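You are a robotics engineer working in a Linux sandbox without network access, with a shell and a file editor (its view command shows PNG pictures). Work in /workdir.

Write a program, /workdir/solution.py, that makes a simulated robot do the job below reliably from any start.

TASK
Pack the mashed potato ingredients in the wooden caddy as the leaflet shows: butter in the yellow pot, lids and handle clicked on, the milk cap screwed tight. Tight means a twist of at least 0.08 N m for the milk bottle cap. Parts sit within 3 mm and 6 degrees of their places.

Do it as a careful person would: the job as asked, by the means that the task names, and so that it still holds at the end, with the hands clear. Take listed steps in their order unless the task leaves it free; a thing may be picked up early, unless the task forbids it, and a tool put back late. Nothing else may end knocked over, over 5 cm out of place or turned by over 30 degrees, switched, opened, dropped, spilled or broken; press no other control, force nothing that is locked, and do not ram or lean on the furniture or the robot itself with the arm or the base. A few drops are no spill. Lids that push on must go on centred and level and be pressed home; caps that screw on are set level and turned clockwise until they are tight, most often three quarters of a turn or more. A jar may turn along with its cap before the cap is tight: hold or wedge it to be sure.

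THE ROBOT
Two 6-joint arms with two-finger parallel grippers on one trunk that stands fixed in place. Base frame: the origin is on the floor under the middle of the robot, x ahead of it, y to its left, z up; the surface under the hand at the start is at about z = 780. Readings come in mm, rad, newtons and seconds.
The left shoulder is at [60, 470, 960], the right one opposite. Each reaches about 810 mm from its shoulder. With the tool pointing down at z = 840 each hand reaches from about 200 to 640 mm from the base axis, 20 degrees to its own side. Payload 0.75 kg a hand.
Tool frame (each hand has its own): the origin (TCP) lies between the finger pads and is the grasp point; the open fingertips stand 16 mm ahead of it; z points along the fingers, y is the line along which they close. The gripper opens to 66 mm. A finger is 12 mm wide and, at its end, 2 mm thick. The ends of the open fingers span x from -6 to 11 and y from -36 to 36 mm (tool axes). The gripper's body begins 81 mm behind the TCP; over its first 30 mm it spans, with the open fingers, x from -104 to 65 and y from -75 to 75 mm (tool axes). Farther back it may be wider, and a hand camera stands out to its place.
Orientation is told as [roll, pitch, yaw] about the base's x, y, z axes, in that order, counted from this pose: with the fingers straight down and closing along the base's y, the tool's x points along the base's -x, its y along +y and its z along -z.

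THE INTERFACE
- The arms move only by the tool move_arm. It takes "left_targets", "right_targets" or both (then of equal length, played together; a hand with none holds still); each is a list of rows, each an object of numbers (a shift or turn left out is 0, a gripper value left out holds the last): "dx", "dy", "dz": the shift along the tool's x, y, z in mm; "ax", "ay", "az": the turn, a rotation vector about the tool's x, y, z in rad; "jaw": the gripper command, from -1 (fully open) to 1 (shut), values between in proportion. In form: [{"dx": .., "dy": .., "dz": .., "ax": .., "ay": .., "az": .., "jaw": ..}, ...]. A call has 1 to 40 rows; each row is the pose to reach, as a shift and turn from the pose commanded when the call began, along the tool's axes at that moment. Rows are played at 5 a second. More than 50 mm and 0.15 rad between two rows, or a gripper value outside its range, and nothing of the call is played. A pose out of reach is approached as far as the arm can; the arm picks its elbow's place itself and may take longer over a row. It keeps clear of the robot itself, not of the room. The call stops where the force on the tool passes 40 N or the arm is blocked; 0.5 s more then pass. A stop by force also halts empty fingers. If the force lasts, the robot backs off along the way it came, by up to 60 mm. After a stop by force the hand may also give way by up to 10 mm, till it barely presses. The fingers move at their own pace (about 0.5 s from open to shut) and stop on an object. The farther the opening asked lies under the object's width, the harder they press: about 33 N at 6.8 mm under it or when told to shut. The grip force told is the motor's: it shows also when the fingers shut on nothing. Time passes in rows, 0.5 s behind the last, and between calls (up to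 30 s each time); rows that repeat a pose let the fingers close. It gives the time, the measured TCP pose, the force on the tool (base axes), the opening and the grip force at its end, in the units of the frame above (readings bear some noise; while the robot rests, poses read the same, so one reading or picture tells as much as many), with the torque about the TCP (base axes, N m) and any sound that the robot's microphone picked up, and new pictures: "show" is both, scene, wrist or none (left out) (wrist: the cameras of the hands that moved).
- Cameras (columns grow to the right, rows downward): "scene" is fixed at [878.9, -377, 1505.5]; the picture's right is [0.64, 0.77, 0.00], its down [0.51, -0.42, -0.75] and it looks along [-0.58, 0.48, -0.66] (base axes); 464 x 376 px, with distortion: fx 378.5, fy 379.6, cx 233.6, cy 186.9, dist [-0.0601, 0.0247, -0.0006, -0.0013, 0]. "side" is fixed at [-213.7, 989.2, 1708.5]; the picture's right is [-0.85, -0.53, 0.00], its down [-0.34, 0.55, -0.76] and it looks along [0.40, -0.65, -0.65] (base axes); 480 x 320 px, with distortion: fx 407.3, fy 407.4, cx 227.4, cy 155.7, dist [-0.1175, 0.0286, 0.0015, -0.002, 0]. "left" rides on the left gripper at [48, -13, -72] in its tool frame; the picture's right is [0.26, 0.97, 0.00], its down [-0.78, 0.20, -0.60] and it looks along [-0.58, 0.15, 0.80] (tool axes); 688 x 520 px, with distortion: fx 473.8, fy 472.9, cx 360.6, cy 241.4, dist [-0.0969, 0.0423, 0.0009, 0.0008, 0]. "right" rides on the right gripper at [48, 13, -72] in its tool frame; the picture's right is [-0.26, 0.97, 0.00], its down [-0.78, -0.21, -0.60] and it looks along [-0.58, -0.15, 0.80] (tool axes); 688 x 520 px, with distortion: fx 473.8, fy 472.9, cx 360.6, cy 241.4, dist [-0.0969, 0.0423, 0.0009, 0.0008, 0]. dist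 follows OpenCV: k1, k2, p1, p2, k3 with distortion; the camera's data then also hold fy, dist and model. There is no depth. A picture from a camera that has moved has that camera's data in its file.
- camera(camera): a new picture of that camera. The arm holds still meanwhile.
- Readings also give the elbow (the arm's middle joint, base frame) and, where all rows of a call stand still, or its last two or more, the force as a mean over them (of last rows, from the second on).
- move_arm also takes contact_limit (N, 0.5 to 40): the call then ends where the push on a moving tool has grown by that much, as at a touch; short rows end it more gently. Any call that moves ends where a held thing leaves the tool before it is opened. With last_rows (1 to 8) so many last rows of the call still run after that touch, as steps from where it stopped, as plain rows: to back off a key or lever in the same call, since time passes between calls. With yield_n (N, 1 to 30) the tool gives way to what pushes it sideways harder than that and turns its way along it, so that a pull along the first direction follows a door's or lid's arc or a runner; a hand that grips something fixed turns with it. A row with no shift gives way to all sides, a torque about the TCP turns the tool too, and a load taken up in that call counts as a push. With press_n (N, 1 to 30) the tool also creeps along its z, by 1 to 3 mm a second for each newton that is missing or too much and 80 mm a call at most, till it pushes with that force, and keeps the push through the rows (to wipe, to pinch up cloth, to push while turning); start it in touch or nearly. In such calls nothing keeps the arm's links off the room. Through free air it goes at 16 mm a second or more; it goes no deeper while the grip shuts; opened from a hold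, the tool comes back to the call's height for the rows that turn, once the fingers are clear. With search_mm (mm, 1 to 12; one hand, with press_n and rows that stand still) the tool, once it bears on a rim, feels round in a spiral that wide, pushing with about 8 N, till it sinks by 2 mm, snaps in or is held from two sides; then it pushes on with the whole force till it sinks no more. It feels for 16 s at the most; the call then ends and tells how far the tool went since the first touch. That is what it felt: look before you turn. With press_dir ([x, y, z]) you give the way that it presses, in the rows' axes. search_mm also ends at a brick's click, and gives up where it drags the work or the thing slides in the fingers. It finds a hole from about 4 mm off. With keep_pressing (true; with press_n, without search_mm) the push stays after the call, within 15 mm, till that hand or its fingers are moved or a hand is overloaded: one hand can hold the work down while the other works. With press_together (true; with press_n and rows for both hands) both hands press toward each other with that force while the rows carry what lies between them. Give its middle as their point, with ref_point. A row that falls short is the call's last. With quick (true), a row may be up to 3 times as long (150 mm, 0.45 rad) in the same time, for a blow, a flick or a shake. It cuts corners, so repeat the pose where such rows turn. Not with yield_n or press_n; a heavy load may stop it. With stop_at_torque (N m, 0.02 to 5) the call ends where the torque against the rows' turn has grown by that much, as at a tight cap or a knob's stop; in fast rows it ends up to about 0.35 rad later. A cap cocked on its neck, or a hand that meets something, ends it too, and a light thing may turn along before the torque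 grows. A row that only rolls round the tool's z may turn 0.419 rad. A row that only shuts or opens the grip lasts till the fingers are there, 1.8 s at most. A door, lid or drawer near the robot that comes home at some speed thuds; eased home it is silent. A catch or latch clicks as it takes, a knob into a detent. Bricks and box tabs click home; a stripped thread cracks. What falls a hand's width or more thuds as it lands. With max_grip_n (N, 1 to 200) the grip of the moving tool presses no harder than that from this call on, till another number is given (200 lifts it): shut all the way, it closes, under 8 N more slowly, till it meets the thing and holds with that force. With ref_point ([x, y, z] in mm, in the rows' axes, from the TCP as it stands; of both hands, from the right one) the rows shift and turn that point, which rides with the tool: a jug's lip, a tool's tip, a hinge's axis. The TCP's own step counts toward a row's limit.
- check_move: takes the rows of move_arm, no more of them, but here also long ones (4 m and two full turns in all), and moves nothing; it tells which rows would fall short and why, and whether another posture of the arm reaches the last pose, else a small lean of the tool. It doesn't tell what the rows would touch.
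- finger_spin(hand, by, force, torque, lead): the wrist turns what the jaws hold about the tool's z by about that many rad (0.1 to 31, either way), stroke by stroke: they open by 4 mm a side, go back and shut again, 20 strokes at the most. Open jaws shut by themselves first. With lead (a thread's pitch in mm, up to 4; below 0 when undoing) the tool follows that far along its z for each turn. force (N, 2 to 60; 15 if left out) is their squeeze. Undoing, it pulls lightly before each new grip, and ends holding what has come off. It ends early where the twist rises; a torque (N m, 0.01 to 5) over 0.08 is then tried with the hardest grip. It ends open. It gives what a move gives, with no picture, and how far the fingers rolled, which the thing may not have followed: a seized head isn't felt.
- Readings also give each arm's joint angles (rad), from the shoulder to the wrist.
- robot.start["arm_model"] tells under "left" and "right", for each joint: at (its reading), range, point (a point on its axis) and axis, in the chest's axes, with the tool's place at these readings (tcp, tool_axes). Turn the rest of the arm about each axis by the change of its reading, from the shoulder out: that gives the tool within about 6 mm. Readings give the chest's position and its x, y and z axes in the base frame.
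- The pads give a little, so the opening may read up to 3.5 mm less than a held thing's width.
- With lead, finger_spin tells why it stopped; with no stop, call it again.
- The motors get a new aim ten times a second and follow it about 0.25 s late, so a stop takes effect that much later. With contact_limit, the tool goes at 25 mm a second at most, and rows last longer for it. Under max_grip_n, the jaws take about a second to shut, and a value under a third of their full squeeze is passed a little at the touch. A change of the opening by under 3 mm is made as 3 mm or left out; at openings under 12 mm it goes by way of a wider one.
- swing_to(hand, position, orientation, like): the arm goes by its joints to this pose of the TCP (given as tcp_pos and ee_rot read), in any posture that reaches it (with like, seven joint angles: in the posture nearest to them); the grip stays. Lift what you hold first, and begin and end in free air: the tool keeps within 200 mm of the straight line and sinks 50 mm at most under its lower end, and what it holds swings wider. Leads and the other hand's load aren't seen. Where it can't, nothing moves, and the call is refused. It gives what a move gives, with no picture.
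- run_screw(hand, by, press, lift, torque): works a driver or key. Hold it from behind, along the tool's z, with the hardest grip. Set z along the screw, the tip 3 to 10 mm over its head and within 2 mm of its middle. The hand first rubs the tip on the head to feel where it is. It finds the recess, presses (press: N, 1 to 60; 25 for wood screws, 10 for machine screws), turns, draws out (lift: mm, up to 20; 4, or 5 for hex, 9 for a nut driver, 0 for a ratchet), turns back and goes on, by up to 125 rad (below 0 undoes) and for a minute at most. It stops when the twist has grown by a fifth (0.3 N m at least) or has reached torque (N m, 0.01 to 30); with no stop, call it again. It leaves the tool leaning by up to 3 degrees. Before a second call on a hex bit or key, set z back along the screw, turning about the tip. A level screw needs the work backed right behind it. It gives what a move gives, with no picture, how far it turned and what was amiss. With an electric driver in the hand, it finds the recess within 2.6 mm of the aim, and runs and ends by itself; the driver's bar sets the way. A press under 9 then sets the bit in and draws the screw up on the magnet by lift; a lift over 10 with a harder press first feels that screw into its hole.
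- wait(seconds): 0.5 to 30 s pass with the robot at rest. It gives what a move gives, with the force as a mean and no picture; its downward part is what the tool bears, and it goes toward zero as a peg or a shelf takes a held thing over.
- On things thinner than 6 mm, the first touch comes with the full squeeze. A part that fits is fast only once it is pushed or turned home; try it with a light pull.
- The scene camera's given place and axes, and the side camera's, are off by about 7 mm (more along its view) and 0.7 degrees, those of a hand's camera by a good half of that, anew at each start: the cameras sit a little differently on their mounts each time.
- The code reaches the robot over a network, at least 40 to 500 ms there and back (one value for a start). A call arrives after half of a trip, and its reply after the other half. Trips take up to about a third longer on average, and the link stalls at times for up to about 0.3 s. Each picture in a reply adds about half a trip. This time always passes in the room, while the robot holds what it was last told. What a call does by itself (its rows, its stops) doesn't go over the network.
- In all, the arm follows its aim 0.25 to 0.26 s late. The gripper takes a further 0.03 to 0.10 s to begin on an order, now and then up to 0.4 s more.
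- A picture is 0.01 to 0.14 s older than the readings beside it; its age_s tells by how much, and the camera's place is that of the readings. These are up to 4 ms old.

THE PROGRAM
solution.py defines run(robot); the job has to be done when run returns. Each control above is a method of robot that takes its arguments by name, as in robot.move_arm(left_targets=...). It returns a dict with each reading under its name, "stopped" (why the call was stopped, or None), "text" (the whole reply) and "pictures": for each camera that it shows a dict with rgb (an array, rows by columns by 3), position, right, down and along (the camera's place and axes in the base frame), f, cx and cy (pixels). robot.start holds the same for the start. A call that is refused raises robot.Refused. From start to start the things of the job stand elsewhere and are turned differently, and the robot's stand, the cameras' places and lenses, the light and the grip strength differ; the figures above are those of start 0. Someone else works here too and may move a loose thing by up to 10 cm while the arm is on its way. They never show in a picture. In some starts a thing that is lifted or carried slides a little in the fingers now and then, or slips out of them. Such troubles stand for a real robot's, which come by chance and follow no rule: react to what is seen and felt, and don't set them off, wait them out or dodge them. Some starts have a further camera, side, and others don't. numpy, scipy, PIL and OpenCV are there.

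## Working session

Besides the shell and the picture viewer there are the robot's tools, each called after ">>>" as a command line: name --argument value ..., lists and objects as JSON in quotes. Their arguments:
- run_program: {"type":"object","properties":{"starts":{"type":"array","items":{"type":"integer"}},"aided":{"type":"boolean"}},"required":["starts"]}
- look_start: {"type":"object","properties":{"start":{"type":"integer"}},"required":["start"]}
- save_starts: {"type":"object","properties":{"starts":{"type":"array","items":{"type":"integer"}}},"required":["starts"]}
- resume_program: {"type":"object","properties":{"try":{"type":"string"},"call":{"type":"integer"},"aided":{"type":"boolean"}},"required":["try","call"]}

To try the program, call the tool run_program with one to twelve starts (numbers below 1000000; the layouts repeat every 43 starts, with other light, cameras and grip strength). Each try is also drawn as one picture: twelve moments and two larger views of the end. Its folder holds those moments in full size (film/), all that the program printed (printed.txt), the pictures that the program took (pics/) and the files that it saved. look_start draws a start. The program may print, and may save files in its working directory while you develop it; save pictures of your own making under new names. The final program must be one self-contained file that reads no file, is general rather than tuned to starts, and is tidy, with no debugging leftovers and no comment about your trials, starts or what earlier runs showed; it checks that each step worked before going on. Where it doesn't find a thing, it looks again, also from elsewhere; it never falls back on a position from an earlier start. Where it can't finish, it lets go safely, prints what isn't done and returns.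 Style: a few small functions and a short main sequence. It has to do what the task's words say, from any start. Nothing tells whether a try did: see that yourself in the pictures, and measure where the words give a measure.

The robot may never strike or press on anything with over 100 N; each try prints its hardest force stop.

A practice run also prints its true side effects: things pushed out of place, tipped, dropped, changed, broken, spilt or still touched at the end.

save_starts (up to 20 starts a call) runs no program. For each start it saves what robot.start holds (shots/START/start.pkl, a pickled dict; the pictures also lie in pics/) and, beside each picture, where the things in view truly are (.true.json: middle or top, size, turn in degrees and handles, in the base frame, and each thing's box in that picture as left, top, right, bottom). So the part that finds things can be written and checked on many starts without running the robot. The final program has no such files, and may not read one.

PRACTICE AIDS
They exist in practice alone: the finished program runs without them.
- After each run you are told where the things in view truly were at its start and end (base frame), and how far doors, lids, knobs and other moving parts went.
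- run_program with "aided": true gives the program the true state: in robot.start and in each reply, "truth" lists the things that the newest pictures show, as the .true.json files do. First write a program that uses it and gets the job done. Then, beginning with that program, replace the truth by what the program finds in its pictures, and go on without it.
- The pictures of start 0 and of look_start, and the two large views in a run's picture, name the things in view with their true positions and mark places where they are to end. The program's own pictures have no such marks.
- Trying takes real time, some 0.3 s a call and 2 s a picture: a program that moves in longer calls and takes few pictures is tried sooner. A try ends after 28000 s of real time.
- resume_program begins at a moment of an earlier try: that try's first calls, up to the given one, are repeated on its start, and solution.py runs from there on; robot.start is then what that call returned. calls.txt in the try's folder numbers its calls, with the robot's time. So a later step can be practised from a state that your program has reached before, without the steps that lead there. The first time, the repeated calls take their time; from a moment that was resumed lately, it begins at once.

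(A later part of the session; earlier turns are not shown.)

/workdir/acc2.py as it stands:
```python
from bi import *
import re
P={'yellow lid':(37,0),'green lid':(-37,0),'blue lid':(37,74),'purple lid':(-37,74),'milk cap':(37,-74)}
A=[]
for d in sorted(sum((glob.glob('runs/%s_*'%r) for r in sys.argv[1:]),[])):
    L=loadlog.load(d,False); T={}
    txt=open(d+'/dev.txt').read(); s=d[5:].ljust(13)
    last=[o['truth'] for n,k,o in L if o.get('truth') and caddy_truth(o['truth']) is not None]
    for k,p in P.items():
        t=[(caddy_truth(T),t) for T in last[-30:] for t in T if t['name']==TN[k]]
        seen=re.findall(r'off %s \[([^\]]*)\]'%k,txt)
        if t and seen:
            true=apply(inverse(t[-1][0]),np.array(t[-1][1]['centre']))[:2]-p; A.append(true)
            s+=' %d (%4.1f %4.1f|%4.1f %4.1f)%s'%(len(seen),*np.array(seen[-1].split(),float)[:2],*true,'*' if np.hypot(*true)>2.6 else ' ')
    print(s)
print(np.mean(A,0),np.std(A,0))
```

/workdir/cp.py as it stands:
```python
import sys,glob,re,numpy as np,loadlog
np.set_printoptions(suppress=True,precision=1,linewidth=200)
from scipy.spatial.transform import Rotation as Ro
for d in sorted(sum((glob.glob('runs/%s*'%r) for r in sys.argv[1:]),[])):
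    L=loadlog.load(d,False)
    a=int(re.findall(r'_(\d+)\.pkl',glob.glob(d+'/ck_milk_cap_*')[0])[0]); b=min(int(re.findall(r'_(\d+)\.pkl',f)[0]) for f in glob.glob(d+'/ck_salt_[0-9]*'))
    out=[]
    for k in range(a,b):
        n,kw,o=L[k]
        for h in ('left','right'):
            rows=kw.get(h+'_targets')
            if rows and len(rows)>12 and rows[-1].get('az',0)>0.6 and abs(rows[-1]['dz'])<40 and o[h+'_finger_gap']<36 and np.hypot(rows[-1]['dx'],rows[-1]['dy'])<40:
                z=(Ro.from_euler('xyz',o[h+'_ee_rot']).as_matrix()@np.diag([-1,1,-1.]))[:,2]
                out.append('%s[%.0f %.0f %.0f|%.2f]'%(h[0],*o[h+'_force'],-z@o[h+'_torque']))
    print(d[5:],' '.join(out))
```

```bash
cd /workdir && cat src/d_arm.py src/i_carry.py
```

```text
# ---------------------------------------------------------------- the arms

CADDY_GUESS = np.array([420.0, 0, 792])
STIFFNESS, SAG = np.array([350, 190, 450, 50, 120, 20]), 5.5e-5
ERROR_SIZES = np.array([40, 40, 8, 0.012, 0.012, 0.08, 0.04, 0.04, 0.06, 0.06, 0.07, 1, 1, 1.5, 0.004, 0.004])
VIEW_NOISE = spread(0.4, 0.4, 0.5, 0.0015, 0.0015, 0.001)


class Trouble(Exception):
    """A step did not work out."""


def jaw(gap):
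    return {} if gap is None else {"jaw": float(np.clip(1 - 2 * gap / OPEN, -1, 1))}


def slack(q):
    """How far (rad) each motor's aim has to lead before friction lets its joint follow."""
    return np.array([2, 14 + 9 * np.sin(q[1]), 6, 2.5, 3, 4]) / 1000


class Arm:
    """An arm in terms of its read joint angles, and the errors that lead from these to its true pose."""

    def __init__(self, robot, hand):
        self.robot, self.hand, self.side = robot, hand, 1 if hand == "left" else -1
        model = robot.start["arm_model"][hand]
        points = np.array(model["point"] + [model["tcp"]])[[1, 3, 5, 7]]
        self.shoulder = points[0] + robot.start["chest position"]
        self.lengths = np.linalg.norm(np.diff(points, axis=0), axis=1)
        self.base, self.errors, self.error_doubt = pose(self.shoulder - CADDY_GUESS), np.zeros(16), spread(*ERROR_SIZES)
        self.sightings, self.lag, self.held, self.grasp = [], np.zeros(6), None, np.eye(4)
        self.joints, self.other, self.heard = None, None, ""
        self.home = self.solve(pose([200, 0, 150], DOWN))
        self.read(robot.start)
        picture = robot.start["pictures"][hand]
        axes = Rotation.from_matrix(np.array([picture[key] for key in ("right", "down", "along")]).T).as_matrix()
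        self.mount = inverse(self.tool) @ pose(picture["position"] - CADDY_GUESS, axes)
        self.view = View(picture, self.mount, self.gap)

    def read(self, reply):
        axes = Rotation.from_euler("xyz", reply[self.hand + "_ee_rot"]).as_matrix() @ DOWN
        joints = self.solve(pose(reply[self.hand + "_tcp_pos"] - self.shoulder, axes))
        if self.joints is not None:
            self.lag = self.lag - (joints - self.joints)
        self.joints, self.gap = joints, reply[self.hand + "_finger_gap"]
        self.reply = reply  # dev
        self.heard += reply.get("heard") or ""

    def call(self, rows, **options):
        try:
            reply = self.robot.move_arm(**{self.hand + "_targets": rows}, **options)
        except self.robot.Refused as refusal:
            raise Trouble(refusal) from None
        self.read(reply)
        self.other.read(reply)
        return reply

    # kinematics

    def chain(self, q):
        """The tool's pose from the shoulder, for joint angles counted from the arm standing straight up."""
        swivel = turn(q[0] * Z)
        upper, fore = swivel @ turn(q[1] * Y), swivel @ turn((q[1] + q[2]) * Y)
        tool = fore @ turn(q[3] * Z) @ turn(q[4] * Y) @ turn(q[5] * Z)
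        return pose(self.lengths @ [upper[:, 2], fore[:, 2], tool[:, 2]], tool)

    def solve(self, T):
        a, b, c = self.lengths
        wrist = T[:3, 3] - c * T[:3, 2]
        elbow = np.arccos(np.clip((wrist @ wrist - a * a - b * b) / (2 * a * b), -1, 1))
        swivel = np.arctan2(wrist[1], wrist[0])
        lean = np.arctan2(np.hypot(*wrist[:2]), wrist[2]) - np.arctan2(b * np.sin(elbow), a + b * np.cos(elbow))
        R = (turn(swivel * Z) @ turn((lean + elbow) * Y)).T @ T[:3, :3]
        return np.array([swivel, lean, elbow, np.arctan2(R[1, 2], R[0, 2]), np.arccos(np.clip(R[2, 2], -1, 1)),
                         np.arctan2(R[2, 1], -R[2, 0])])

    def true(self, q, errors=None):
        e = self.errors if errors is None else errors
        return self.base @ pose(e[:3], turn([e[3], e[4], 0])) @ self.chain(q + e[5:11]) @ from_twist([*e[11:], 0])

    def angles(self, T):
        """The readings at which the tool truly is at T."""
        e = self.errors
        root = self.base @ pose(e[:3], turn([e[3], e[4], 0]))
        return self.solve(inverse(root) @ T @ inverse(from_twist([*e[11:], 0]))) - e[5:11]

    @property
    def tool(self):
        return self.true(self.joints)

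    def forearm(self, q):
        wrist = self.true(q) @ pose(-self.lengths[2] * Z)
        return wrist @ pose(axes=(turn(q[3] * Z) @ turn(q[4] * Y) @ turn(q[5] * Z)).T)

    @property
    def bodies(self):
        return [(PALM + finger_shape(round(self.gap)), self.tool), (FOREARM, self.forearm(self.joints))]

    def dots(self, q):
        """Points on the forearm, the hand and what it holds."""
        own = [PALM_DOTS, finger_dots(round(self.gap))] + ([apply(self.grasp, self.held.dots)] if self.held else [])
        return np.vstack([apply(self.true(q), np.vstack(own)), apply(self.forearm(q), FOREARM_DOTS)])

    def room(self, q):
        """How far (rad) a posture lies inside the joints' ranges and away from the stretched arm and wrist."""
        elbow = min(q[2], q[2] + self.errors[7])
        return min(elbow - 0.3, 2.8 - q[2], 1.38 - q[1], 2.2 - abs(q[0]), 1.5 - abs(q[3]), q[4] - 0.3,
                   2.15 - q[4], 2.95 - abs(q[5]))

    def leeway(self, q, gap):
        """How far (mm) the hand is from the robot's stand and the arm's column, which the robot keeps it away from."""
        x, y, z = apply(self.chain(q), np.vstack([PALM_DOTS, finger_dots(gap)])).T
        return min(np.maximum(x - 121, z + 133).min(), np.maximum(np.hypot(x, y) - 96, z + 55).min())

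    # calibration

    def learn(self, camera, knowledge):
        """Takes in where the camera truly is and fits the arm's errors to all such sightings."""
        weight = knowledge @ np.linalg.inv(np.eye(6) + in_outer_frame(camera, VIEW_NOISE) @ knowledge)
        self.sightings.append((self.joints, inverse(camera @ inverse(self.mount)), weight))
        for _ in range(3 if len(self.sightings) < 5 else 1):
            normal = np.diag(ERROR_SIZES ** -2.0)
            pull = -normal @ self.errors
            for q, back, weight in self.sightings:
                J = slopes(lambda e: self.true(q, e), self.errors, ERROR_SIZES / 1000)
                miss = to_twist(self.true(q) @ back)
                weighted = J.T @ weight / (1 + (len(self.sightings) > 4) * (miss @ weight @ miss) / 30)
                normal, pull = normal + weighted @ J, pull - weighted @ miss
            self.errors, self.error_doubt = self.errors + np.linalg.solve(normal, pull), np.linalg.inv(normal)

    def camera_doubt(self):
        J = slopes(lambda e: self.true(self.joints, e), self.errors, ERROR_SIZES / 1000)
        return J @ self.error_doubt @ J.T + in_outer_frame(self.tool @ self.mount, VIEW_NOISE)

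    def snap(self):
        view = View(self.call([{}], show="wrist")["pictures"][self.hand], self.mount, self.gap)
        view.pose, view.wood, self.view = self.tool @ self.mount, self.view.wood, view
        return view

    # motion

    def aims(self, path, force=np.zeros(3)):
        """The motors' aims for a path: each joint leads by its friction's slack and by its give under a rising force."""
        last, way, aims = self.joints, np.zeros(6), []
        for k, q in enumerate(path):
            pads = np.array([apply(self.true(q + change), PAD) for change in np.eye(7, 6) / 1000])
            q = q + (pads[:6] - pads[6]) @ force * min(k / 4, 1) / STIFFNESS
            way, last = np.clip(way + (q - last) / (slack(q) if force.any() else 0.001), -1, 1), q
            aims.append(q + way * slack(q))
        return aims

    def command(self, q):
        """The pose to ask for, given that the shoulder sags the more the farther the arm reaches."""
        return self.chain(q - np.eye(6)[1] * SAG * np.hypot(*self.chain(q)[:2, 3]))

    def drive(self, aims, gap=None):
        """Leads the motors' aim through these postures, in steps that the robot accepts."""
        last, twists = self.command(self.joints + self.lag), []
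        back = inverse(last)
        for T in map(self.command, aims):
            n = int(strides(last, T, 48, 0.14)) + 1
            twists += [to_twist(back @ between(last, T, (k + 1) / n)).tolist() for k in range(n)]
            last = T
        reply = self.call([dict(zip(("dx", "dy", "dz", "ax", "ay", "az"), twist), **jaw(gap)) for twist in twists])
        self.lag = aims[-1] - self.joints
        if reply["stopped"]:
            self.lag = np.zeros(6)
            raise Trouble(f"the {self.hand} hand was stopped: {reply['stopped']}")
        return reply

    def play(self, path, gap=None):
        """Plays postures as rows; the joints end in the middle of their slack, and a small miss is learnt as an offset."""
        aims, play, small = self.aims(path), slack(path[-1]), 0.002 + 0.04 * np.abs(path[-1] - self.joints).max()
        self.drive(aims + [aims[-1], aims[-1], path[-1]], gap)
        led = np.abs(aims[-1] - path[-1]) > 0.9 * play
        self.lag = np.clip(self.lag - led * np.clip(self.lag, -small, small), -play, play)

    def follow(self, path, gap=None):
        for k in range(0, len(path), 24):
            self.play(path[k:k + 24], gap)

    def bear(self, path, force):
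        """Follows a path while pushing with a force, and lets up; gives the load and the twist felt at the path's end."""
        reply = self.drive(self.aims([path[0]] * 4 + path, np.array(force)))
        self.drive([path[-1]] * 2)
        return reply[self.hand + "_force"][2], -self.chain(self.joints)[:3, 2] @ reply[self.hand + "_torque"]

    def press(self, forces):
        """Presses straight down with one force after another, till the last part gripped is heard to snap home."""
        for force in takewhile(lambda force: "snap" not in self.heard, forces):
            self.bear([self.joints] * 3, -force * Z)
            print('    press', force, self.heard)  # dev

    def arc(self, start, goal):
        """A smooth way through joint space."""
        poses = [self.chain(start + share * (goal - start)) for share in np.linspace(0, 1, 9)]
        worst = max(strides(A, B, 36, 0.11) for A, B in zip(poses, poses[1:]))
        t = np.linspace(0, 1, int(8 * 1.3 * worst) + 3)[1:]
        eased = t - 0.3 * np.sin(2 * np.pi * t) / (2 * np.pi)
        return [start + share * (goal - start) for share in eased]

    def straight(self, T, step):
        """A straight way for the tool, in rows of so many mm."""
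        n = int(strides(self.tool, T, step, step / 300)) + 1
        return [self.angles(between(self.tool, T, (k + 1) / n)) for k in range(n)]

    def reach(self, T, step=6, gap=None):
        self.follow(self.straight(T, step), gap)

    def trim(self, T, tolerance, lever=30, tries=5):
        """Corrects the tool's pose till it is that near to T sideways, a lever's length from the tool too."""
        for _ in range(tries):
            miss = to_twist(inverse(pose(T[:3, 3])) @ self.tool @ inverse(pose(axes=T[:3, :3])))
            if np.hypot(*miss[:2]) + lever * abs(miss[5]) < tolerance and abs(miss[2]) < 2:
                return
            self.play([self.angles(shifted(T, np.clip(miss[2], -1.5, 1.5) * Z))])

    def set_jaws(self, gap, **options):
        self.call([jaw(gap)] * 3, **options)


# ---------------------------------------------------------------- taking and leaving parts

def hovers(bench, arm, part, grip):
    """Postures over the part from which the open hand's camera sees it well."""
    bodies, lead = bench.obstacles() + arm.other.bodies, part.height - part.hold + 28
    options = [(abs(x) / 40 + abs(y) / 30 + abs(z) / 20, arm.angles(part.pose @ grip @ pose([15 + x, y, z - lead])))
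               for x, y, z in corners((0, -15, 15, -30), (0, -20, 20), (0, -20, 12))]
    return choices(options, lambda q: 0 if arm.room(q) > 0 and clearance(arm.dots(q), bodies) > 4 else np.inf, 0.06)


def spot(bench, part, view):
    """Measures the pose of a resting part in a view; tells whether it is there."""
    if part.packed:
        part.pose = part.home @ pose((inverse(part.home) @ part.pose)[:3, 3] * [1, 1, 0])
    doubt = part.rest_doubt(part.pose, 3)
    doubt[2, 2] = 0.1 if part.packed else doubt[2, 2] + 2.25

    def search(guess):
        fit = Search(part.shape, guess, doubt, [view], bench.obstacles(part))
        agreement = np.exp(-np.sum((fit.pose - part.pose)[:2, 3] ** 2) / 32)
        expected = 0.15 * agreement - 0.1 * part.packed * (1 - agreement)
        return fit.quality * part.credit(view, fit.pose) + expected - 3 / max(fit.count - 10, 1), fit

    merit, fit = search(part.pose)
    if merit < 0.7:
        merit, fit = max([(merit, fit), *map(search, part.pose @ part.strays)], key=first)
    note(view, 'spot', part, fit)  # dev
    seen = merit > 0.51 - part.leniency
    if seen:
        part.pose = fit.pose
    return seen


def approaches(bench, part, carry):
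    """Measures a part from close by and brings the open fingers to it; yields the pose in which they are to hold it."""
    arm, lean = carry.arm, inverse(part.pose) @ carry.start
    park(bench, arm.other)
    arm.set_jaws(OPEN)
    for q in islice(hovers(bench, arm, part, lean @ carry.grip), 2) if carry.cost < np.inf else ():
        travel(bench, arm, q)
        view = look(arm)
        part.failed_grips.append(carry.start @ carry.grip)
        if (not part.packed or track(bench, view)) and spot(bench, part, view):
            tool = part.pose @ lean @ carry.grip
            before = tool @ pose(-(part.height - part.hold + 12) * Z)
            arm.reach(before, gap=part.width + 14)
            arm.trim(before, 1.5)
            arm.reach(tool, 2.5)
            arm.trim(tool, 1.2)
            tell('grip', to_twist(inverse(tool) @ arm.tool), arm)  # dev
            yield part.pose @ lean
    if not part.packed:
        part.lose(part.pose)
    raise Trouble(f"the {part.name} is not where it was, or out of reach")


def fills(arm, part):
    """Whether the fingers stand as they do on this part."""
    return part.width - 2.5 - 0.12 * part.width < arm.gap < part.width + 2.5


def take(bench, part, carry):
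    """Grips a part; gives the arm that holds it."""
    arm, grip = carry.arm, carry.grip
    for T in approaches(bench, part, carry):
        arm.set_jaws(0, max_grip_n=part.squeeze)
        if fills(arm, part):
            part.failed_grips, part.leniency = part.failed_grips[:-1], 0
            grasp = inverse(arm.tool) @ T
            centre = apply(grasp, apply(grip, PAD))
            square = np.cross(grasp[:3, :3] @ grip[:3, 1], Y) * isinstance(part, (Divider, Cube))
            arm.held, arm.grasp, arm.heard = part, pose(centre * [1, 0, 1], turn(square)) @ pose(-centre) @ grasp, ""
            return arm
        withdraw(arm, part)
        part.missed.append(part.pose)


def drag(bench, part):
    """Draws a flat part out from beside the robot's stand, where the fingers cannot get round it, with their tips."""
    arm, bodies = bench.arms[int(part.pose[1, 3] < 0)], bench.obstacles(part)
    grip = grip_pose((part.height + 14) * Z, 0, -0.2)
    twins = reaches(arm, spins(part.pose, np.pi / 12), grip, 25)
    cost, start = cheapest(twins, lambda T: crowding(arm, part, T, grip, OPEN, bodies))
    T = next(approaches(bench, part, Carry(cost, arm, grip, part.pose if start is None else start, None)))
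    way = max((40 * turn(heading * Z) @ X for heading in (0, 0.4, -0.4, 0.8, -0.8)),
              key=lambda way: clearance(apply(T, part.dots) + way + 8 * Z, bodies, 7))
    arm.set_jaws(10)
    arm.reach(shifted(arm.tool, -(8 + len(part.missed)) * Z), 2)
    arm.bear(arm.straight(shifted(arm.tool, way), 3), -8 * Z)
    tell('dragged', to_twist(inverse(T @ grip) @ arm.tool), arm)  # dev
    arm.reach(shifted(arm.tool, 25 * Z))
    part.pose = shifted(T, way)


def withdraw(arm, part):
    arm.set_jaws(part.width + part.opening)
    arm.reach(arm.tool @ pose(-(part.height - part.hold + 20) * Z), 4)
    arm.set_jaws(OPEN)


def release(arm):
    part, arm.held = arm.held, None
    part.pose = arm.tool @ arm.grasp
    withdraw(arm, part)


def lift_to(bench, arm, end):
    """Lifts the held part clear and carries it to above a pose."""
    part = arm.held
    arm.reach(shifted(arm.tool, (20 if isinstance(part, Round) else 32) * Z), 4)
    travel(bench, arm, arm.angles(shifted(end, (part.depth + 15) * Z) @ inverse(arm.grasp)))


def offer(bench, arm, part):
    """A pose between the arms, leaning to the free one, in which that one can take the part from the other."""
    giver, taker = copy(arm), copy(arm.other)
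    middle, taker.other = (giver.base + taker.base)[:3, 3] / 2 + 280 * X, giver
    poses = [pose(middle, turn(yaw * Z) @ turn(arm.side * roll * X)) for yaw, roll in product(TILTS[2:27:3], (0.6, 0.8, 1))]

    def surcharge(T):
        giver.joints = arm.angles(T @ inverse(arm.grasp))
        return stance(bench, taker, part, T, T).cost

    cost, end = cheapest(reaches(arm, np.vstack([spins(T, np.pi) for T in poses]), inverse(arm.grasp), 0), surcharge)
    print('offer', arm.hand, '%.2f' % cost, inverse(arm.grasp).round(2).tolist(), arm.gap, end is not None and fmt(end[:3, 2] * 10))  # dev
    if end is None:
        raise Trouble(f"the {part.name} cannot be handed over")
    return end


def hand_over(bench, part):
    """Picks a fallen divider up and holds it out till the other hand has taken it; gives that hand's plan."""
    plank, fallen, part.pose = Plank(part), part.pose, None
    try:
        giver = take(bench, plank, best_stance(bench, plank, fallen, fallen))
        lift_to(bench, giver, shifted(offer(bench, giver, part), -(part.depth + 15) * Z))
        part.pose = giver.tool @ giver.grasp
        carry, direct = plan(bench, part)
        take(bench, part, carry)
    finally:
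        part.lose(fallen)
    release(giver)
    park(bench, giver)
    return carry, direct


def set_down(arm, end):
    bring(arm, end, 8, 2.5)
    bring(arm, end, 0, step=2)
    arm.bear([arm.joints], -2 * Z)
    part = arm.held
    release(arm)
    part.pose = end


def watch(bench, arm, views):
    """Measures in views of the hand at rest how the part sits in it, and where its seat is; tells whether it could."""
    part, guess, fits = arm.held, arm.tool @ arm.grasp, []
    for view in views:
        if not track(bench, view, [(part.shape, guess)]):
            return False
        view.pose = inverse(bench.caddy.pose) @ view.pose
    for view in views:
        view.pose = bench.caddy.pose @ view.pose
    slip = spread(1.5, 0.5 if view is arm.view else 1, 2, 0.015, 0.04, 0.012)
    doubt = in_outer_frame(inverse(arm.grasp) @ pose(PAD), slip)
    for scale, reach, swing in [(1, 6, 0), (2, 10, 0), (4, 14, 0)] + [(3, 8, swing) for swing in part.swings]:
        start = arm.tool @ pose(PAD, turn(swing * Y)) @ pose(-PAD) @ arm.grasp
        fit = Search(part.shape, start, doubt * scale ** 2 + part.play, views, bench.things(), reach)
        for v in views: note(v, 'held' if v is view else None, part, fit, guess)  # dev
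        fits += [(fit.quality - 0.01 * scale - 0.08 * abs(swing) ** 0.5, fit.pose)] * int(fit.found)
        if fit.found and fit.quality > 0.7:
            break
    if fits:
        arm.grasp = inverse(arm.tool) @ max(fits, key=first)[1]
    view.covers.append((part.shape, arm.tool @ arm.grasp))
    return bool(fits) and (part.seat is bench.caddy or spot(bench, part.seat, view))


def vantages(bench, arm):
    """Postures near the present one from which the hand's camera sees the caddy and the seat past the held part."""
    part, view, bodies = arm.held, copy(arm.view), bench.obstacles() + arm.other.bodies
    view.fingers = finger_shape(arm.gap)

    def surcharge(q):
        if arm.room(q) < 0 or clearance(arm.dots(q), bodies) < min(clearance(arm.dots(arm.joints), bodies), 8):
            return np.inf
        view.pose, covers = arm.true(q) @ arm.mount, [(part.shape, arm.true(q) @ arm.grasp)]
        counts = [len(view.shown(*thing.body, bench.things(thing) + covers)) for thing in (bench.caddy, part.seat)]
        return 3 * np.maximum(1 - np.divide(counts, (100, 55)), 0).sum()

    shifts = corners(range(-75, 76, 25), range(-75, 76, 25), (0, 25, 60))
    return choices([(np.linalg.norm(by) / 100, arm.angles(shifted(arm.tool, by))) for by in shifts], surcharge, 0.08)


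def sight(bench, arm):
    """Measures the held part and its place with the hand's own camera; gives the place, turned as the part is."""
    start = arm.joints
    for q in islice(vantages(bench, arm), 3):
        travel(bench, arm, q)
        if watch(bench, arm, [look(arm)]):
            if tilt_of(arm, q) > 0.3:
                raise Trouble(f"the {arm.held.name} has swung in the fingers")
            travel(bench, arm, start)
            return facing(arm, arm.held.goal)
    raise Trouble(f"the {arm.held.name} or its place is not to be seen")


def facing(arm, place):
    """That place, upright and turned as the held part is."""
    return pose(place[:3, 3], levelled(arm.tool @ arm.grasp, 0)[:3, :3])


def bring(arm, goal, height, tolerance=np.inf, step=4):
    """Brings the held part to that height above a goal."""
    tool = shifted(goal, height * Z) @ inverse(arm.grasp)
    arm.reach(tool, step)
    arm.trim(tool, tolerance, tries=5 * (tolerance < np.inf))
    at('at %.0f' % height, arm, goal)  # dev


def rub(arm, place, start, end, wander):
    """Lowers the held part slowly while it wanders, so that it drops into the opening it meets."""
    tool = lambda numbers: place(*numbers) @ inverse(arm.grasp)
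    arm.reach(tool(start), 3)
    arm.trim(tool(start), 1.5, 60, 2)
    arm.play([arm.angles(tool(numbers)) for numbers in start + SHARES * np.subtract(end, start) + wander])
```

```bash
cd /workdir && cat cl.py; python3 cl.py 057_start137 568 590 | cut -c1-260
```

```text
from dv import *
import sys
L=loadlog.load(rundir(sys.argv[1]),False)
for k in range(int(sys.argv[2]),int(sys.argv[3])):
    n,kw,o=L[k]; h='right' if 'right_targets' in kw else 'left'; rows=kw[h+'_targets']
    print(k,h[0],len(rows),kw.get('show') or '',kw.get('max_grip_n') or '',o[h+'_tcp_pos'],np.round(o[h+'_force']),o[h+'_finger_gap'],o[h+'_finger_force'],o.get('heard') or '',(o['stopped'] or '')[:60])
568 r 3  200 [560.0, -115.1, 846.9] [4. 3. 2.] 26.4 33.3  
569 r 9   [560.2, -115.8, 865.5] [-3. -3. -2.] 26.4 32.7  
570 r 23   [429.8, -8.0, 921.8] [ 1.  1. -1.] 26.4 33.3  
571 r 6   [405.3, -34.1, 922.5] [-1. -2. -2.] 26.4 32.8  
572 r 1 wrist  [405.3, -34.1, 922.7] [-1. -1. -1.] 26.4 33.2  
573 r 12   [430.5, -7.8, 926.1] [-2. -2. -1.] 26.4 32.8  
574 r 5   [430.7, -7.5, 915.5] [3. 3. 0.] 26.4 33.4  
575 r 4   [429.5, -7.0, 916.5] [ 0.  1. -1.] 26.4 33.4  
576 r 4   [429.9, -6.3, 919.2] [-3. -3. -2.] 26.4 33.2  
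577 r 16   [430.8, -5.8, 872.5] [2. 2. 1.] 26.4 32.5  
578 r 11   [428.7, -56.8, 895.5] [-2. -2. -1.] 26.4 33.3  
579 r 1 wrist  [428.8, -56.7, 895.8] [-1. -1. -2.] 26.4 32.7  
580 r 18   [432.4, -2.6, 890.3] [ 0. -1. 12.] 26.4 32.6  
581 r 9   [433.6, -1.7, 889.9] [-2. -2. 19.] 26.4 32.7  
582 r 4   [434.0, -5.2, 887.6] [-3. -5. 19.] 26.7 32.9  
583 r 4   [434.1, -7.7, 885.8] [-2. -4. 20.] 27.0 32.6  
584 r 4   [426.5, -13.4, 849.1] [ 0. -0. -1.] 26.4 32.8  
585 r 4   [427.6, -10.2, 851.8] [-0. -1. -0.] 26.4 33.3  
586 r 4   [428.5, -10.2, 853.7] [ 1. -0.  2.] 26.4 33.2  
587 r 7   [428.5, -9.9, 853.4] [-2. -4.  0.] 26.4 33.0  
588 r 4   [429.1, -8.1, 853.1] [2. 0. 1.] 26.4 32.7  
589 r 4   [428.4, -8.4, 854.2] [2. 0. 0.] 26.4 32.7  
```

```bash
cd /workdir && grep -n -i "stop" runs/057_start186/calls.txt | head; grep -n "press\|Trying" runs/057_start186/dev.txt | head -60; python3 cp.py 057 | tail -30; python3 acc2.py 057 | tail -20
```

```text
168:    press 8 snap
190:    press 8 
191:    press 14 snap
205:    press 8 snap
219:    press 8 snap
302:    press 8 
303:    press 14 snap
315:    press 8 
316:    press 14 
317:    press 19 
320:    press 20 
377:    press 8 
378:    press 14 snap
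057_start131 r[-2 -6 8|0.01] l[-3 5 15|0.02] l[-6 6 16|0.02] l[-5 5 16|0.01] l[-4 6 16|0.12] l[-2 5 16|0.16] l[-4 4 15|0.14]
057_start134 r[-1 0 12|0.04] r[5 5 16|0.05] r[0 -3 17|0.06] r[4 1 18|0.06] r[2 0 21|0.28] r[7 3 19|0.22] r[1 -1 22|0.25] r[4 0 18|0.19] r[0 0 24|0.35] r[1 -1 21|0.25] r[3 -1 19|0.21] r[-1 -5 15|0.14]
057_start137 r[-4 -6 9|0.12] r[-3 -9 16|0.06] r[-2 -8 15|0.08] r[-3 -10 17|0.06] r[-4 -9 17|0.13] r[-1 -8 16|0.03] r[-4 -10 17|0.03] r[-2 -7 16|0.13] r[-5 -11 18|0.25] r[-2 -8 16|0.17] r[-2 -9 17|0.28]
057_start139 r[4 4 16|0.04] r[4 2 14|0.03] r[4 1 17|0.04] r[2 -0 16|0.04] r[3 1 17|0.15] r[2 -2 17|0.21] r[6 2 16|0.23]
057_start140 r[1 2 13|0.04] r[2 -4 11|0.05] r[-1 -6 20|0.03] r[2 -3 15|0.05] r[-4 -8 17|0.26] r[-2 -6 22|0.20] r[-0 -5 14|0.21]
057_start141 r[-5 -8 10|0.08] r[-0 -4 15|0.02] r[-2 -4 17|0.02] r[0 -4 20|-0.01] r[2 -0 19|0.18] r[-5 -10 17|0.16] r[-1 -6 15|0.16]
057_start149 r[-5 -4 10|-0.01] r[0 -6 14|-0.02] r[-4 -8 15|0.01] r[-2 -7 14|-0.00] r[-2 -9 16|0.18]
057_start157 r[5 5 5|0.05] r[6 4 9|0.01] r[5 3 10|0.04] r[5 1 12|-0.01] r[3 1 16|0.17] r[6 2 12|0.10] r[5 -0 15|0.12] r[7 1 14|0.13] r[8 3 11|0.17]
057_start166 r[-1 -4 9|0.01] r[-1 -8 14|-0.02] r[-2 -9 17|0.03] r[-3 -10 16|0.01] r[-4 -10 15|0.01] r[-2 -9 16|0.16] r[-3 -8 16|0.13] r[-1 -8 16|0.12] r[-1 -11 17|0.13] r[0 -10 14|0.12] r[-0 -11 18|0.23]
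057_start179 r[5 6 6|0.00] r[4 4 11|0.03] r[7 6 9|0.08] r[4 1 14|0.06] r[5 3 16|0.14] r[3 3 15|0.12] r[5 2 14|0.14] r[7 3 14|0.17]
057_start186 r[4 3 5|0.05] r[5 4 8|0.07] r[5 2 12|0.01] r[4 3 13|0.03] r[5 2 15|0.12] r[6 3 13|0.15] r[6 3 14|0.15]
057_start204 r[4 4 5|-0.01] r[4 4 9|0.02] r[4 3 11|0.08] r[2 0 12|0.03] r[2 -0 12|0.11] r[3 0 18|0.22] r[2 -0 14|0.18] r[5 1 15|0.15]
057_start131  3 (-1.3 -0.8|-0.7 -0.7)  3 (-0.6  0.6|-0.7  0.3)  3 (-0.8  0.4| 0.3  0.3)  3 (-0.9 -0.2|-0.7 -0.7)  3 ( 1.4 -0.5| 1.3 -0.7) 
057_start134  3 ( 1.0 -0.9| 0.3  0.0)  3 (-1.0  0.0|-0.7  0.0)  3 (-0.6 -0.6| 0.3 -1.0)  3 ( 0.3  0.2| 1.3  0.0)  4 ( 0.4  0.0|-0.7 -1.0) 
057_start137  1 (-1.1  0.2|-1.3 -0.9)  1 (-1.9  0.3|-1.3  2.7)* 1 (-1.5  0.9|-1.7  0.1)  1 (-0.2  0.4| 0.3  1.7)  1 (-0.6 -1.7|-3.0 -2.9)*
057_start139  3 (-0.0 -0.4|-1.0 -1.0)  3 (-1.2  0.3|-0.0 -0.7)  3 (-1.1  0.4|-0.7  0.0)  3 (-0.6 -0.5| 0.3 -1.7)  4 ( 0.9 -0.5| 1.7 -0.0) 
057_start140  3 (-0.6  1.1|-0.3  0.7)  3 ( 0.1  0.1|-0.3 -0.0)  3 (-0.7 -0.1|-0.0 -0.3)  3 ( 0.2 -1.0|-0.1 -1.0)  3 ( 1.4 -1.1| 0.4 -1.3) 
057_start141  3 ( 0.2 -0.3| 0.7 -1.0)  3 (-0.4 -0.5|-0.4 -1.4)  3 (-1.4  0.6| 0.3  0.1)  3 ( 1.2  0.2| 1.2 -0.4)  4 (-1.0  1.3|-0.9  1.0) 
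057_start149  3 (-0.1  1.0| 0.3 -0.3)  3 (-1.0  0.6|-0.7 -0.0)  3 (-0.2  0.7|-0.4 -0.3)  3 ( 1.0 -0.5| 0.6 -1.0)  3 ( 0.3 -0.8| 0.0 -1.3) 
057_start157  3 (-0.6 -1.3|-0.7 -1.0)  3 (-0.0 -0.3| 0.3 -1.0)  3 (-0.9  0.4|-0.7  0.0)  3 (-1.5  0.5|-0.7  0.0)  4 (-0.1  0.2|-0.7  0.0) 
057_start166  3 (-1.1  0.0|-0.7 -0.3)  3 (-1.4 -1.2|-0.7 -1.7)  3 ( 0.2  0.6| 0.9 -0.3)  3 ( 0.6  0.3| 1.9  0.3)  4 (-0.1  0.3|-1.2 -0.3) 
057_start179  3 (-0.1 -0.3| 0.7 -0.3)  3 (-2.1 -0.4|-1.4 -1.0)  3 (-1.3  0.8|-1.0  0.7)  3 (-0.3 -0.3|-0.1 -1.0)  4 ( 0.7  0.2| 0.4  0.7) 
057_start186  4 (-0.5  0.7| 0.0  0.4)  3 (-1.2  0.6|-1.0 -0.3)  3 (-1.1  0.2|-0.7  0.4)  3 (-0.4 -0.6| 0.3 -1.3)  4 ( 0.9  0.2| 0.7 -0.7) 
057_start204  4 (-2.1 -0.5|-1.3 -1.4)  3 (-1.3  0.5|-1.3  0.4)  3 (-0.4 -0.5| 0.5 -0.4)  3 (-1.0  0.3|-0.5 -0.6)  4 ( 0.2 -0.9| 0.8 -0.4) 
[-0.2  -0.36] [0.89 0.85]
```

```bash
cd /workdir && cat src/f_move.py src/g_survey.py src/h_grip.py
```

```text
# ---------------------------------------------------------------- moving about

class Bench:
    """The two arms and the parts, as far as they are known."""

    def __init__(self, robot):
        self.robot, (self.caddy, *self.parts) = robot, kit()
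        self.arms = [Arm(robot, "left"), Arm(robot, "right")]
        self.arms[0].other, self.arms[1].other = self.arms[::-1]

    def things(self, *ignored):
        """The parts that lie about, as (shape, pose) pairs."""
        held = [arm.held for arm in self.arms]
        return [part.body for part in [self.caddy, *self.parts] if part.pose is not None and part not in (*ignored, *held)]

    def obstacles(self, *ignored):
        return [(BOARD, np.eye(4)), (ROOM, np.eye(4))] + self.things(*ignored)


def cheapest(options, surcharge):
    """Of sorted (cost, option) pairs, the one that costs least with its surcharge."""
    best = np.inf, None
    for cost, option in options:
        if cost >= best[0]:
            break
        best = min(best, (cost + surcharge(option), option), key=first)
    return best


def choices(options, surcharge, apart):
    """The cheapest of (cost, posture) pairs one after another, each that far (rad) from those before it."""
    options = sorted(options, key=first)
    while (q := cheapest(options, surcharge)[1]) is not None:
        yield q
        options = [option for option in options if np.abs(option[1] - q).max() > apart]


def raised(arm, q, height):
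    """A posture above q with the tool at that height, drawn in towards the shoulder as far as reach demands."""
    T = arm.true(q)
    inward = unit((arm.base[:3, 3] - T[:3, 3]) * [1, 1, 0])
    for pull in (0, 15, 35, 60, 100, 150):
        above = arm.angles(shifted(T, max(height - T[2, 3], 0) * Z + pull * inward))
        if arm.room(above) >= min(arm.room(q) - 0.01, 0.05):
            return above
    return q


def tilt_of(arm, q):
    """How far (rad) the held part is from upright in that posture."""
    return angle_between((arm.true(q) @ arm.grasp)[:3, 2], Z) if arm.held else 0


def upright(arm, q, most):
    """The posture near q, with the wrist where it is, in which the held part leans by no more than that."""
    if tilt_of(arm, q) <= most:
        return q
    wrist, axis = arm.forearm(q)[:3, 3], unit(np.cross((arm.true(q) @ arm.grasp)[:3, 2], Z))
    return arm.angles(pose(wrist, turn(axis * (tilt_of(arm, q) - most))) @ pose(-wrist) @ arm.true(q))


def route(bench, arm, goal):
    """Postures that lead up, across and down to the goal at the least height that keeps well clear, or None."""
    bodies, ends = bench.obstacles() + arm.other.bodies, (arm.joints, goal)
    gaps = lambda dots: np.array([clearance(dots, [body], 25) for body in bodies])
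    least = np.minimum(np.minimum(*(gaps(arm.dots(q)) for q in ends)) - 2, 8)
    level = partial(upright, arm, most=max(tilt_of(arm, q) for q in ends) + 0.04)

    def leg(a, b, margin):
        way = list(map(level, arm.arc(a, b))) if np.abs(a - b).max() > 1e-3 else []
        halfway = [(p + q) / 2 for p, q in zip([a] + way, way)] if np.min(margin) < 15 else []
        order = way[len(way) // 2:] + way[:len(way) // 2] + halfway
        return way if all((gaps(arm.dots(q)) > margin).all() for q in order) else None

    def exits(end):
        for change in np.random.default_rng(0).normal(0, 0.2, (120, 6)):
            q = raised(arm, level(end + change), 120)
            if arm.room(q) > 0 and gaps(arm.dots(q)).min() > 20 and leg(end, q, least) is not None:
                yield q

    lifts = [[raised(arm, q, height) for q in ends] for height in (-100, 80, 105, 130, 160, 200, 260, 330)]
    odd_ways = ((least, detour, pair) for pair in zip(*map(exits, ends)) for detour in (0, 1))
    for margin, detour, (out, back) in chain(product((20, 10, least), (0, 1), lifts), odd_ways):
        stops = [out, *[arm.home] * detour, back]
        legs = [(a, b, margin) for a, b in zip(stops, stops[1:])] + [(arm.joints, out, least), (back, goal, least)]
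        ways = list(takewhile(lambda way: way is not None, (leg(*leg_ends) for leg_ends in legs)))
        if len(ways) == len(legs):
            return (ways[-2] + sum(ways[:-2], []) + ways[-1])[:-1] + [goal]
    return None


def travel(bench, arm, goal):
    way = route(bench, arm, goal) if np.abs(goal - arm.joints).max() > 0.01 else []
    if way is None:
        raise Trouble(f"the {arm.hand} hand finds no free way")
    arm.follow(way)


def park(bench, arm):
    if np.abs(arm.home - arm.joints).max() > 0.1 and not arm.held:
        travel(bench, arm, arm.home)


def aim(bench, arm, target, distance, heading, dip=1.1, sights=np.zeros((0, 3)), covers=()):
    """Brings the camera near a wanted view of the target, where it sees the sights; headings count to the other side."""
    bodies, view = bench.obstacles() + arm.other.bodies, copy(arm.view)

    def surcharge(q):
        if arm.room(q) < 0.02 or clearance(arm.dots(q), bodies) < 15:
            return np.inf
        view.pose = arm.true(q) @ arm.mount
        hidden = (~view.sees(sights, [*covers, *arm.other.bodies])).sum() / max(len(sights), 1)
        return 5 * hidden + (45 - clearance(arm.dots(q), arm.other.bodies, 45)) / 20

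    changes = product(np.arange(-1.6, 1.7, 0.2), np.arange(-0.5, 0.31, 0.1), (0.9, 1, 1.15, 1.3, 1.5))
    options = [(abs(swing) + 1.5 * abs(nod) + 3 * abs(scale - 1),
                arm.angles(camera_pose(arm, np.array(target), distance * scale, swing - arm.side * heading, dip + nod)))
               for swing, nod, scale in changes]
    for q in islice(choices(options, surcharge, 0.3), 4):
        with suppress(Trouble):
            return travel(bench, arm, q)
    raise Trouble(f"the {arm.hand} hand cannot look at {np.round(target)}")


def caddy_guesses(bench, view):
    """Ever wider sets of poses at which to look for the caddy."""
    here = levelled(bench.caddy.pose, 0)
    yield [here]
    yield [shifted(here, by) for by in corners((-10, 0, 10), (-10, 0, 10), [0])]
    if np.linalg.norm((view.pose - here)[:3, 3]) > 250:
        lids = [part for part in bench.parts if part.packed and part.kind == "lid"]
        yield [levelled(search_caddy(view, reach, lids), 0) for reach in (0.15, 0.3, 0.5)]


def track(bench, view, covers=()):
    """Follows the caddy, which slides when it is touched, and with it all that is packed; tells whether it is seen."""
    dividers = [part for part in bench.parts if part.packed and part.kind == "divider"]
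    shape = sum((part.shape.moved(part.place) for part in dividers), CADDY)
    doubt, bodies = spread(3, 3, 1.5, 0.005, 0.005, 0.02), [*bench.things(bench.caddy, *dividers), *covers]
    for guesses in caddy_guesses(bench, view):
        fit = max((Search(shape, T, doubt, [view], bodies) for T in guesses), key=lambda fit: fit.quality)
        note(view, 'track', bench.caddy, fit)  # dev
        if fit.quality > 0.55 and fit.count > 40:
            move_caddy(bench, fit.pose)
            return True
    return False


def move_caddy(bench, T):
    change, bench.caddy.pose = T @ inverse(bench.caddy.pose), T
    for part in bench.parts:
        if part.packed:
            part.pose = change @ part.pose


def look(arm):
    """A new picture, with what the hands hide in it."""
    view = arm.snap()
    view.covers = arm.other.bodies
    return view


def find_caddy(bench, arm):
    """Finds the camera's mount and the caddy, from one view after another until one fits."""
    views = [arm.view]
    for distance, heading in ((470, 0.9), (400, 0.6), (430, 1.1), (380, 0.2), (450, 0.7), (350, 0.9)):
        aim(bench, arm, (0, 0, 0), distance, heading)
        views.append(arm.snap())
        arm.base = inverse(search_caddy(views[-1])) @ arm.base
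        if len(views) > 2 and fit_mount(arm, views) and locate(arm, views[-1], [], 3):
            return
    raise Trouble(f"the {arm.hand} camera does not find the caddy")


# ---------------------------------------------------------------- surveying the table

CLOSE_UPS = [((40, -40), 200, 0.9), ((20, 0), 200, 0.0), ((0, -20), 200, 1.7)]
SURVEY = [((0, 0), 340, 0.0), ((0, 20), 330, 1.5), ((0, 190), 370, 0.7), ((10, 320), 390, 1.5), ((-10, 440), 370, 1.3),
          ((-40, 420), 380, 0.0), ((-30, 230), 380, 0.0), ((60, 380), 370, 0.6)]
EASIEST_FIRST = ["lid", "pot", "cube", "bottle", "cap", "shaker", "top"]


def survey(bench, arm, stops):
    """Pictures of the arm's own side of the table; they calibrate the arm as long as nothing is packed."""
    park(bench, arm.other)
    arm.set_jaws(OPEN)
    views = []
    for (x, y), distance, heading in stops:
        with suppress(Trouble):
            aim(bench, arm, (x, arm.side * y, 0), distance, heading, 1.15 if distance > 250 else 0.95)
        views.append(look(arm))
        if not any(part.packed for part in bench.parts):
            locate(arm, views[-1], bench.things(bench.caddy))
        views[-1].balance([bench.caddy.body])
    return views


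def seek(bench, part, views, ys, enough):
    """Takes the likeliest place for a part between two values of y as its pose, if it scores enough."""
    ignored = [part, part.seat] if part.closes and part.seat.packed else [part]
    for view in views:
        view.mask = view.clear(bench.things(bench.caddy, *ignored))
    bodies = bench.things(*ignored) + [(BOARD, np.eye(4))]
    score, T = best_rest(part, views, bodies, ys, False)
    if score < 0.6 and part.height > 40:
        score, T = max((score, T), best_rest(part, views, bodies, ys, True), key=first)
    print('    seek', part.name, '%.2f' % score, T is not None and fmt([*T[:3, 3], np.degrees(np.arccos(T[2, 2]))]))  # dev
    part.pose = T if score > enough - part.leniency else None
    return part.pose is not None


def find_parts(bench, arm):
    """Surveys one side of the table for the parts that belong there."""
    views = survey(bench, arm, SURVEY)
    lost = [part for part in bench.parts if part.pose is None and part.side == arm.side]
    for part in sorted(lost, key=lambda part: (EASIEST_FIRST.index(part.kind), part.name)):
        seek(bench, part, views, (-20 * arm.side, 540 * arm.side), 0.4)


def find_again(bench, part):
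    """Looks for a part about the place where it was last known to be, then on both sides of the table."""
    if part.last is not None:
        x, y = part.last[:2, 3]
        arm = bench.arms[int(y < 0)]
        views = survey(bench, arm, [((x, abs(y)), 340, heading) for heading in (0, 0.75, 1.5)])
        if seek(bench, part, views, (y - 140, y + 140), 0.52):
            return
    for arm in bench.arms[::part.side]:
        if seek(bench, part, survey(bench, arm, SURVEY), (-120 * arm.side, 600 * arm.side), 0.42):
            return
    part.missed.clear()
    raise Trouble(f"the {part.name} is not to be seen")


# ---------------------------------------------------------------- choosing a grip

Carry = namedtuple("Carry", "cost arm grip start end")


def reaches(arm, twins, grip, rise, turning=False):
    """Pairs of a cost and one of a part's twin poses at which the arm can hold it by this grip, cheapest first."""
    found = []
    for twin in twins:
        tool = twin @ grip
        q = arm.angles(tool)
        others = [shifted(tool, rise * Z)] + [twin @ pose(axes=turn(spin * Z)) @ grip for spin in (0.5, -0.5) * turning]
        room = arm.room(q) > 0 and min(arm.room(q), *(arm.room(arm.angles(T)) for T in others))
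        if room > 0:
            found.append((2 * (1 + tool[2, 2]) + 0.1 * q[3] ** 2 + 0.04 * q[5] ** 2 + 10 * max(0.35 - room, 0) ** 2, twin))
    return sorted(found, key=first)


def crowding(arm, part, T, grip, gap, bodies):
    """A cost for how near the hand comes to other things when it takes or leaves the part at T."""
    tool, gap = T @ grip, round(min(gap, OPEN))
    tools = [tool, tool @ pose(-20 * Z), tool @ pose(-45 * Z), shifted(tool, 20 * Z)]
    blades = np.vstack([apply(T, finger_dots(gap)) for T in tools])
    if (blades[:, 2] - ground(blades, 3)).min() < -0.5:
        return np.inf
    q = arm.angles(tool)
    hand = np.vstack([apply(T, PALM_DOTS) for T in tools] + [apply(arm.forearm(q), FOREARM_DOTS)])
    free = min(clearance(blades[blades[:, 2] > ground(blades) + 7], bodies, 7), arm.leeway(q, gap) / 2,
               clearance(hand, bodies + [(part.shape, T)], 20) / 2 - 2)
    failures = sum(strides(tool, failed, 20, 0.2) < 1 for failed in part.failed_grips)
    return 1.5 / free - 1.5 / 7 + failures if free > 0.5 else np.inf


def stance(bench, arm, part, start, end):
    """The cheapest way for an arm to carry a part between two poses; to stand one up, it may take it nearer the foot."""
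    bodies = bench.obstacles(part, part.seat if part.kind == "cube" else None)
    giver = arm.other.bodies if arm.other.held else []
    options, best = [], Carry(np.inf, arm, None, start, end)
    starts = [(strain, spins(start @ lean, part.spin_steps[0])) for strain, lean in part.leans]
    shares = (0, 0.3, 0.6) if isinstance(part, Round) and start[2, 2] < 0.3 and not part.seated(end) else [0]
    grips = [(cost + 2 * share, pose(-share * part.hold * Z) @ grip) for cost, grip in part.grips() for share in shares]
    for (cost, grip), (strain, twins) in product(grips, starts):
        picks = reaches(arm, twins, grip, 25)
        drops = picks and reaches(arm, spins(end, part.spin_steps[1]), grip, part.depth + 15, part.kind == "cap")
        if drops:
            options.append((cost + strain + picks[0][0] + drops[0][0], cost + strain, grip, picks, drops))
    for _, cost, grip, picks, drops in takewhile(lambda option: option[0] < best.cost, sorted(options, key=first)):
        pick = cheapest(picks, lambda T: crowding(arm, part, T, grip, part.width + 14, bodies + giver))
        if cost + pick[0] + drops[0][0] < best.cost:
            drop = cheapest(drops, lambda T: crowding(arm, part, T, grip, part.width + part.opening, bodies))
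            best = min(best, Carry(cost + pick[0] + drop[0], arm, grip, pick[1], drop[1]), key=first)
    return best


def best_stance(bench, part, start, end):
    return min((stance(bench, arm, part, start, end) for arm in bench.arms if not arm.held), key=first)


def stretch(bench, *poses):
    """How far beyond its easy reach the better placed arm has to go for all these poses."""
    return max(min(max(np.linalg.norm((T - arm.base)[:2, 3]) for T in poses) for arm in bench.arms) - 560, 0)


def stations(bench, part, start, end, lying=False):
    """Free places on the board where a part can be put down on its way between two poses, the handiest first."""
    axes = [turn(spin * Z) for spin in (np.arange(4) * np.pi / 4 if part.kind == "divider" else [0])]
    if lying:
        axes = [turn(heading * Z) @ turn(-np.pi / 2 * Y) for heading in (0.7, -0.7)]
    bodies, found = bench.obstacles(part), []
    for x, y, R in product(range(-102, 160, 20), range(-400, 401, 25), axes):
        dots = apply(pose([x, y, 0], R), part.dots)
        if (ground(dots) == 0).all() and clearance(dots * [1, 1, 0] + 20 * Z, bodies, 19) > 13:
            found.append(pose([x, y, lying * part.width / 2], R))
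    way = lambda A, B: np.hypot(stretch(bench, A, B), np.linalg.norm((A - B)[:2, 3]) / 6) ** 2
    return sorted(found, key=lambda T: way(start, T) + way(T, end))


def plan(bench, part):
    """The next carry: straight to the part's place if that is handy, else to a station; tells which of the two."""
    direct = best_stance(bench, part, part.pose, part.goal)
    if direct.cost < 2.5 or part.kind == "handle":
        return direct, True
    relays = [(direct.cost - 1, direct, True)]
    for k, station in enumerate(stations(bench, part, part.pose, part.goal)[:60]):
        carry = best_stance(bench, part, part.pose, station)
        if carry.cost < min(relays, key=first)[0]:
            relays.append((carry.cost + best_stance(bench, part, station, part.goal).cost, carry, False))
        if min(relays, key=first)[0] < 1.5 + k / 10:
            break
    if min(relays, key=first)[0] == np.inf and part.pose[2, 2] < 0.3:
        turns = [best_stance(bench, part, part.pose, T) for T in stations(bench, part, part.pose, part.goal, True)[:12]]
        relays += [(carry.cost, carry, False) for carry in turns]
    return min(relays, key=first)[1:]
```

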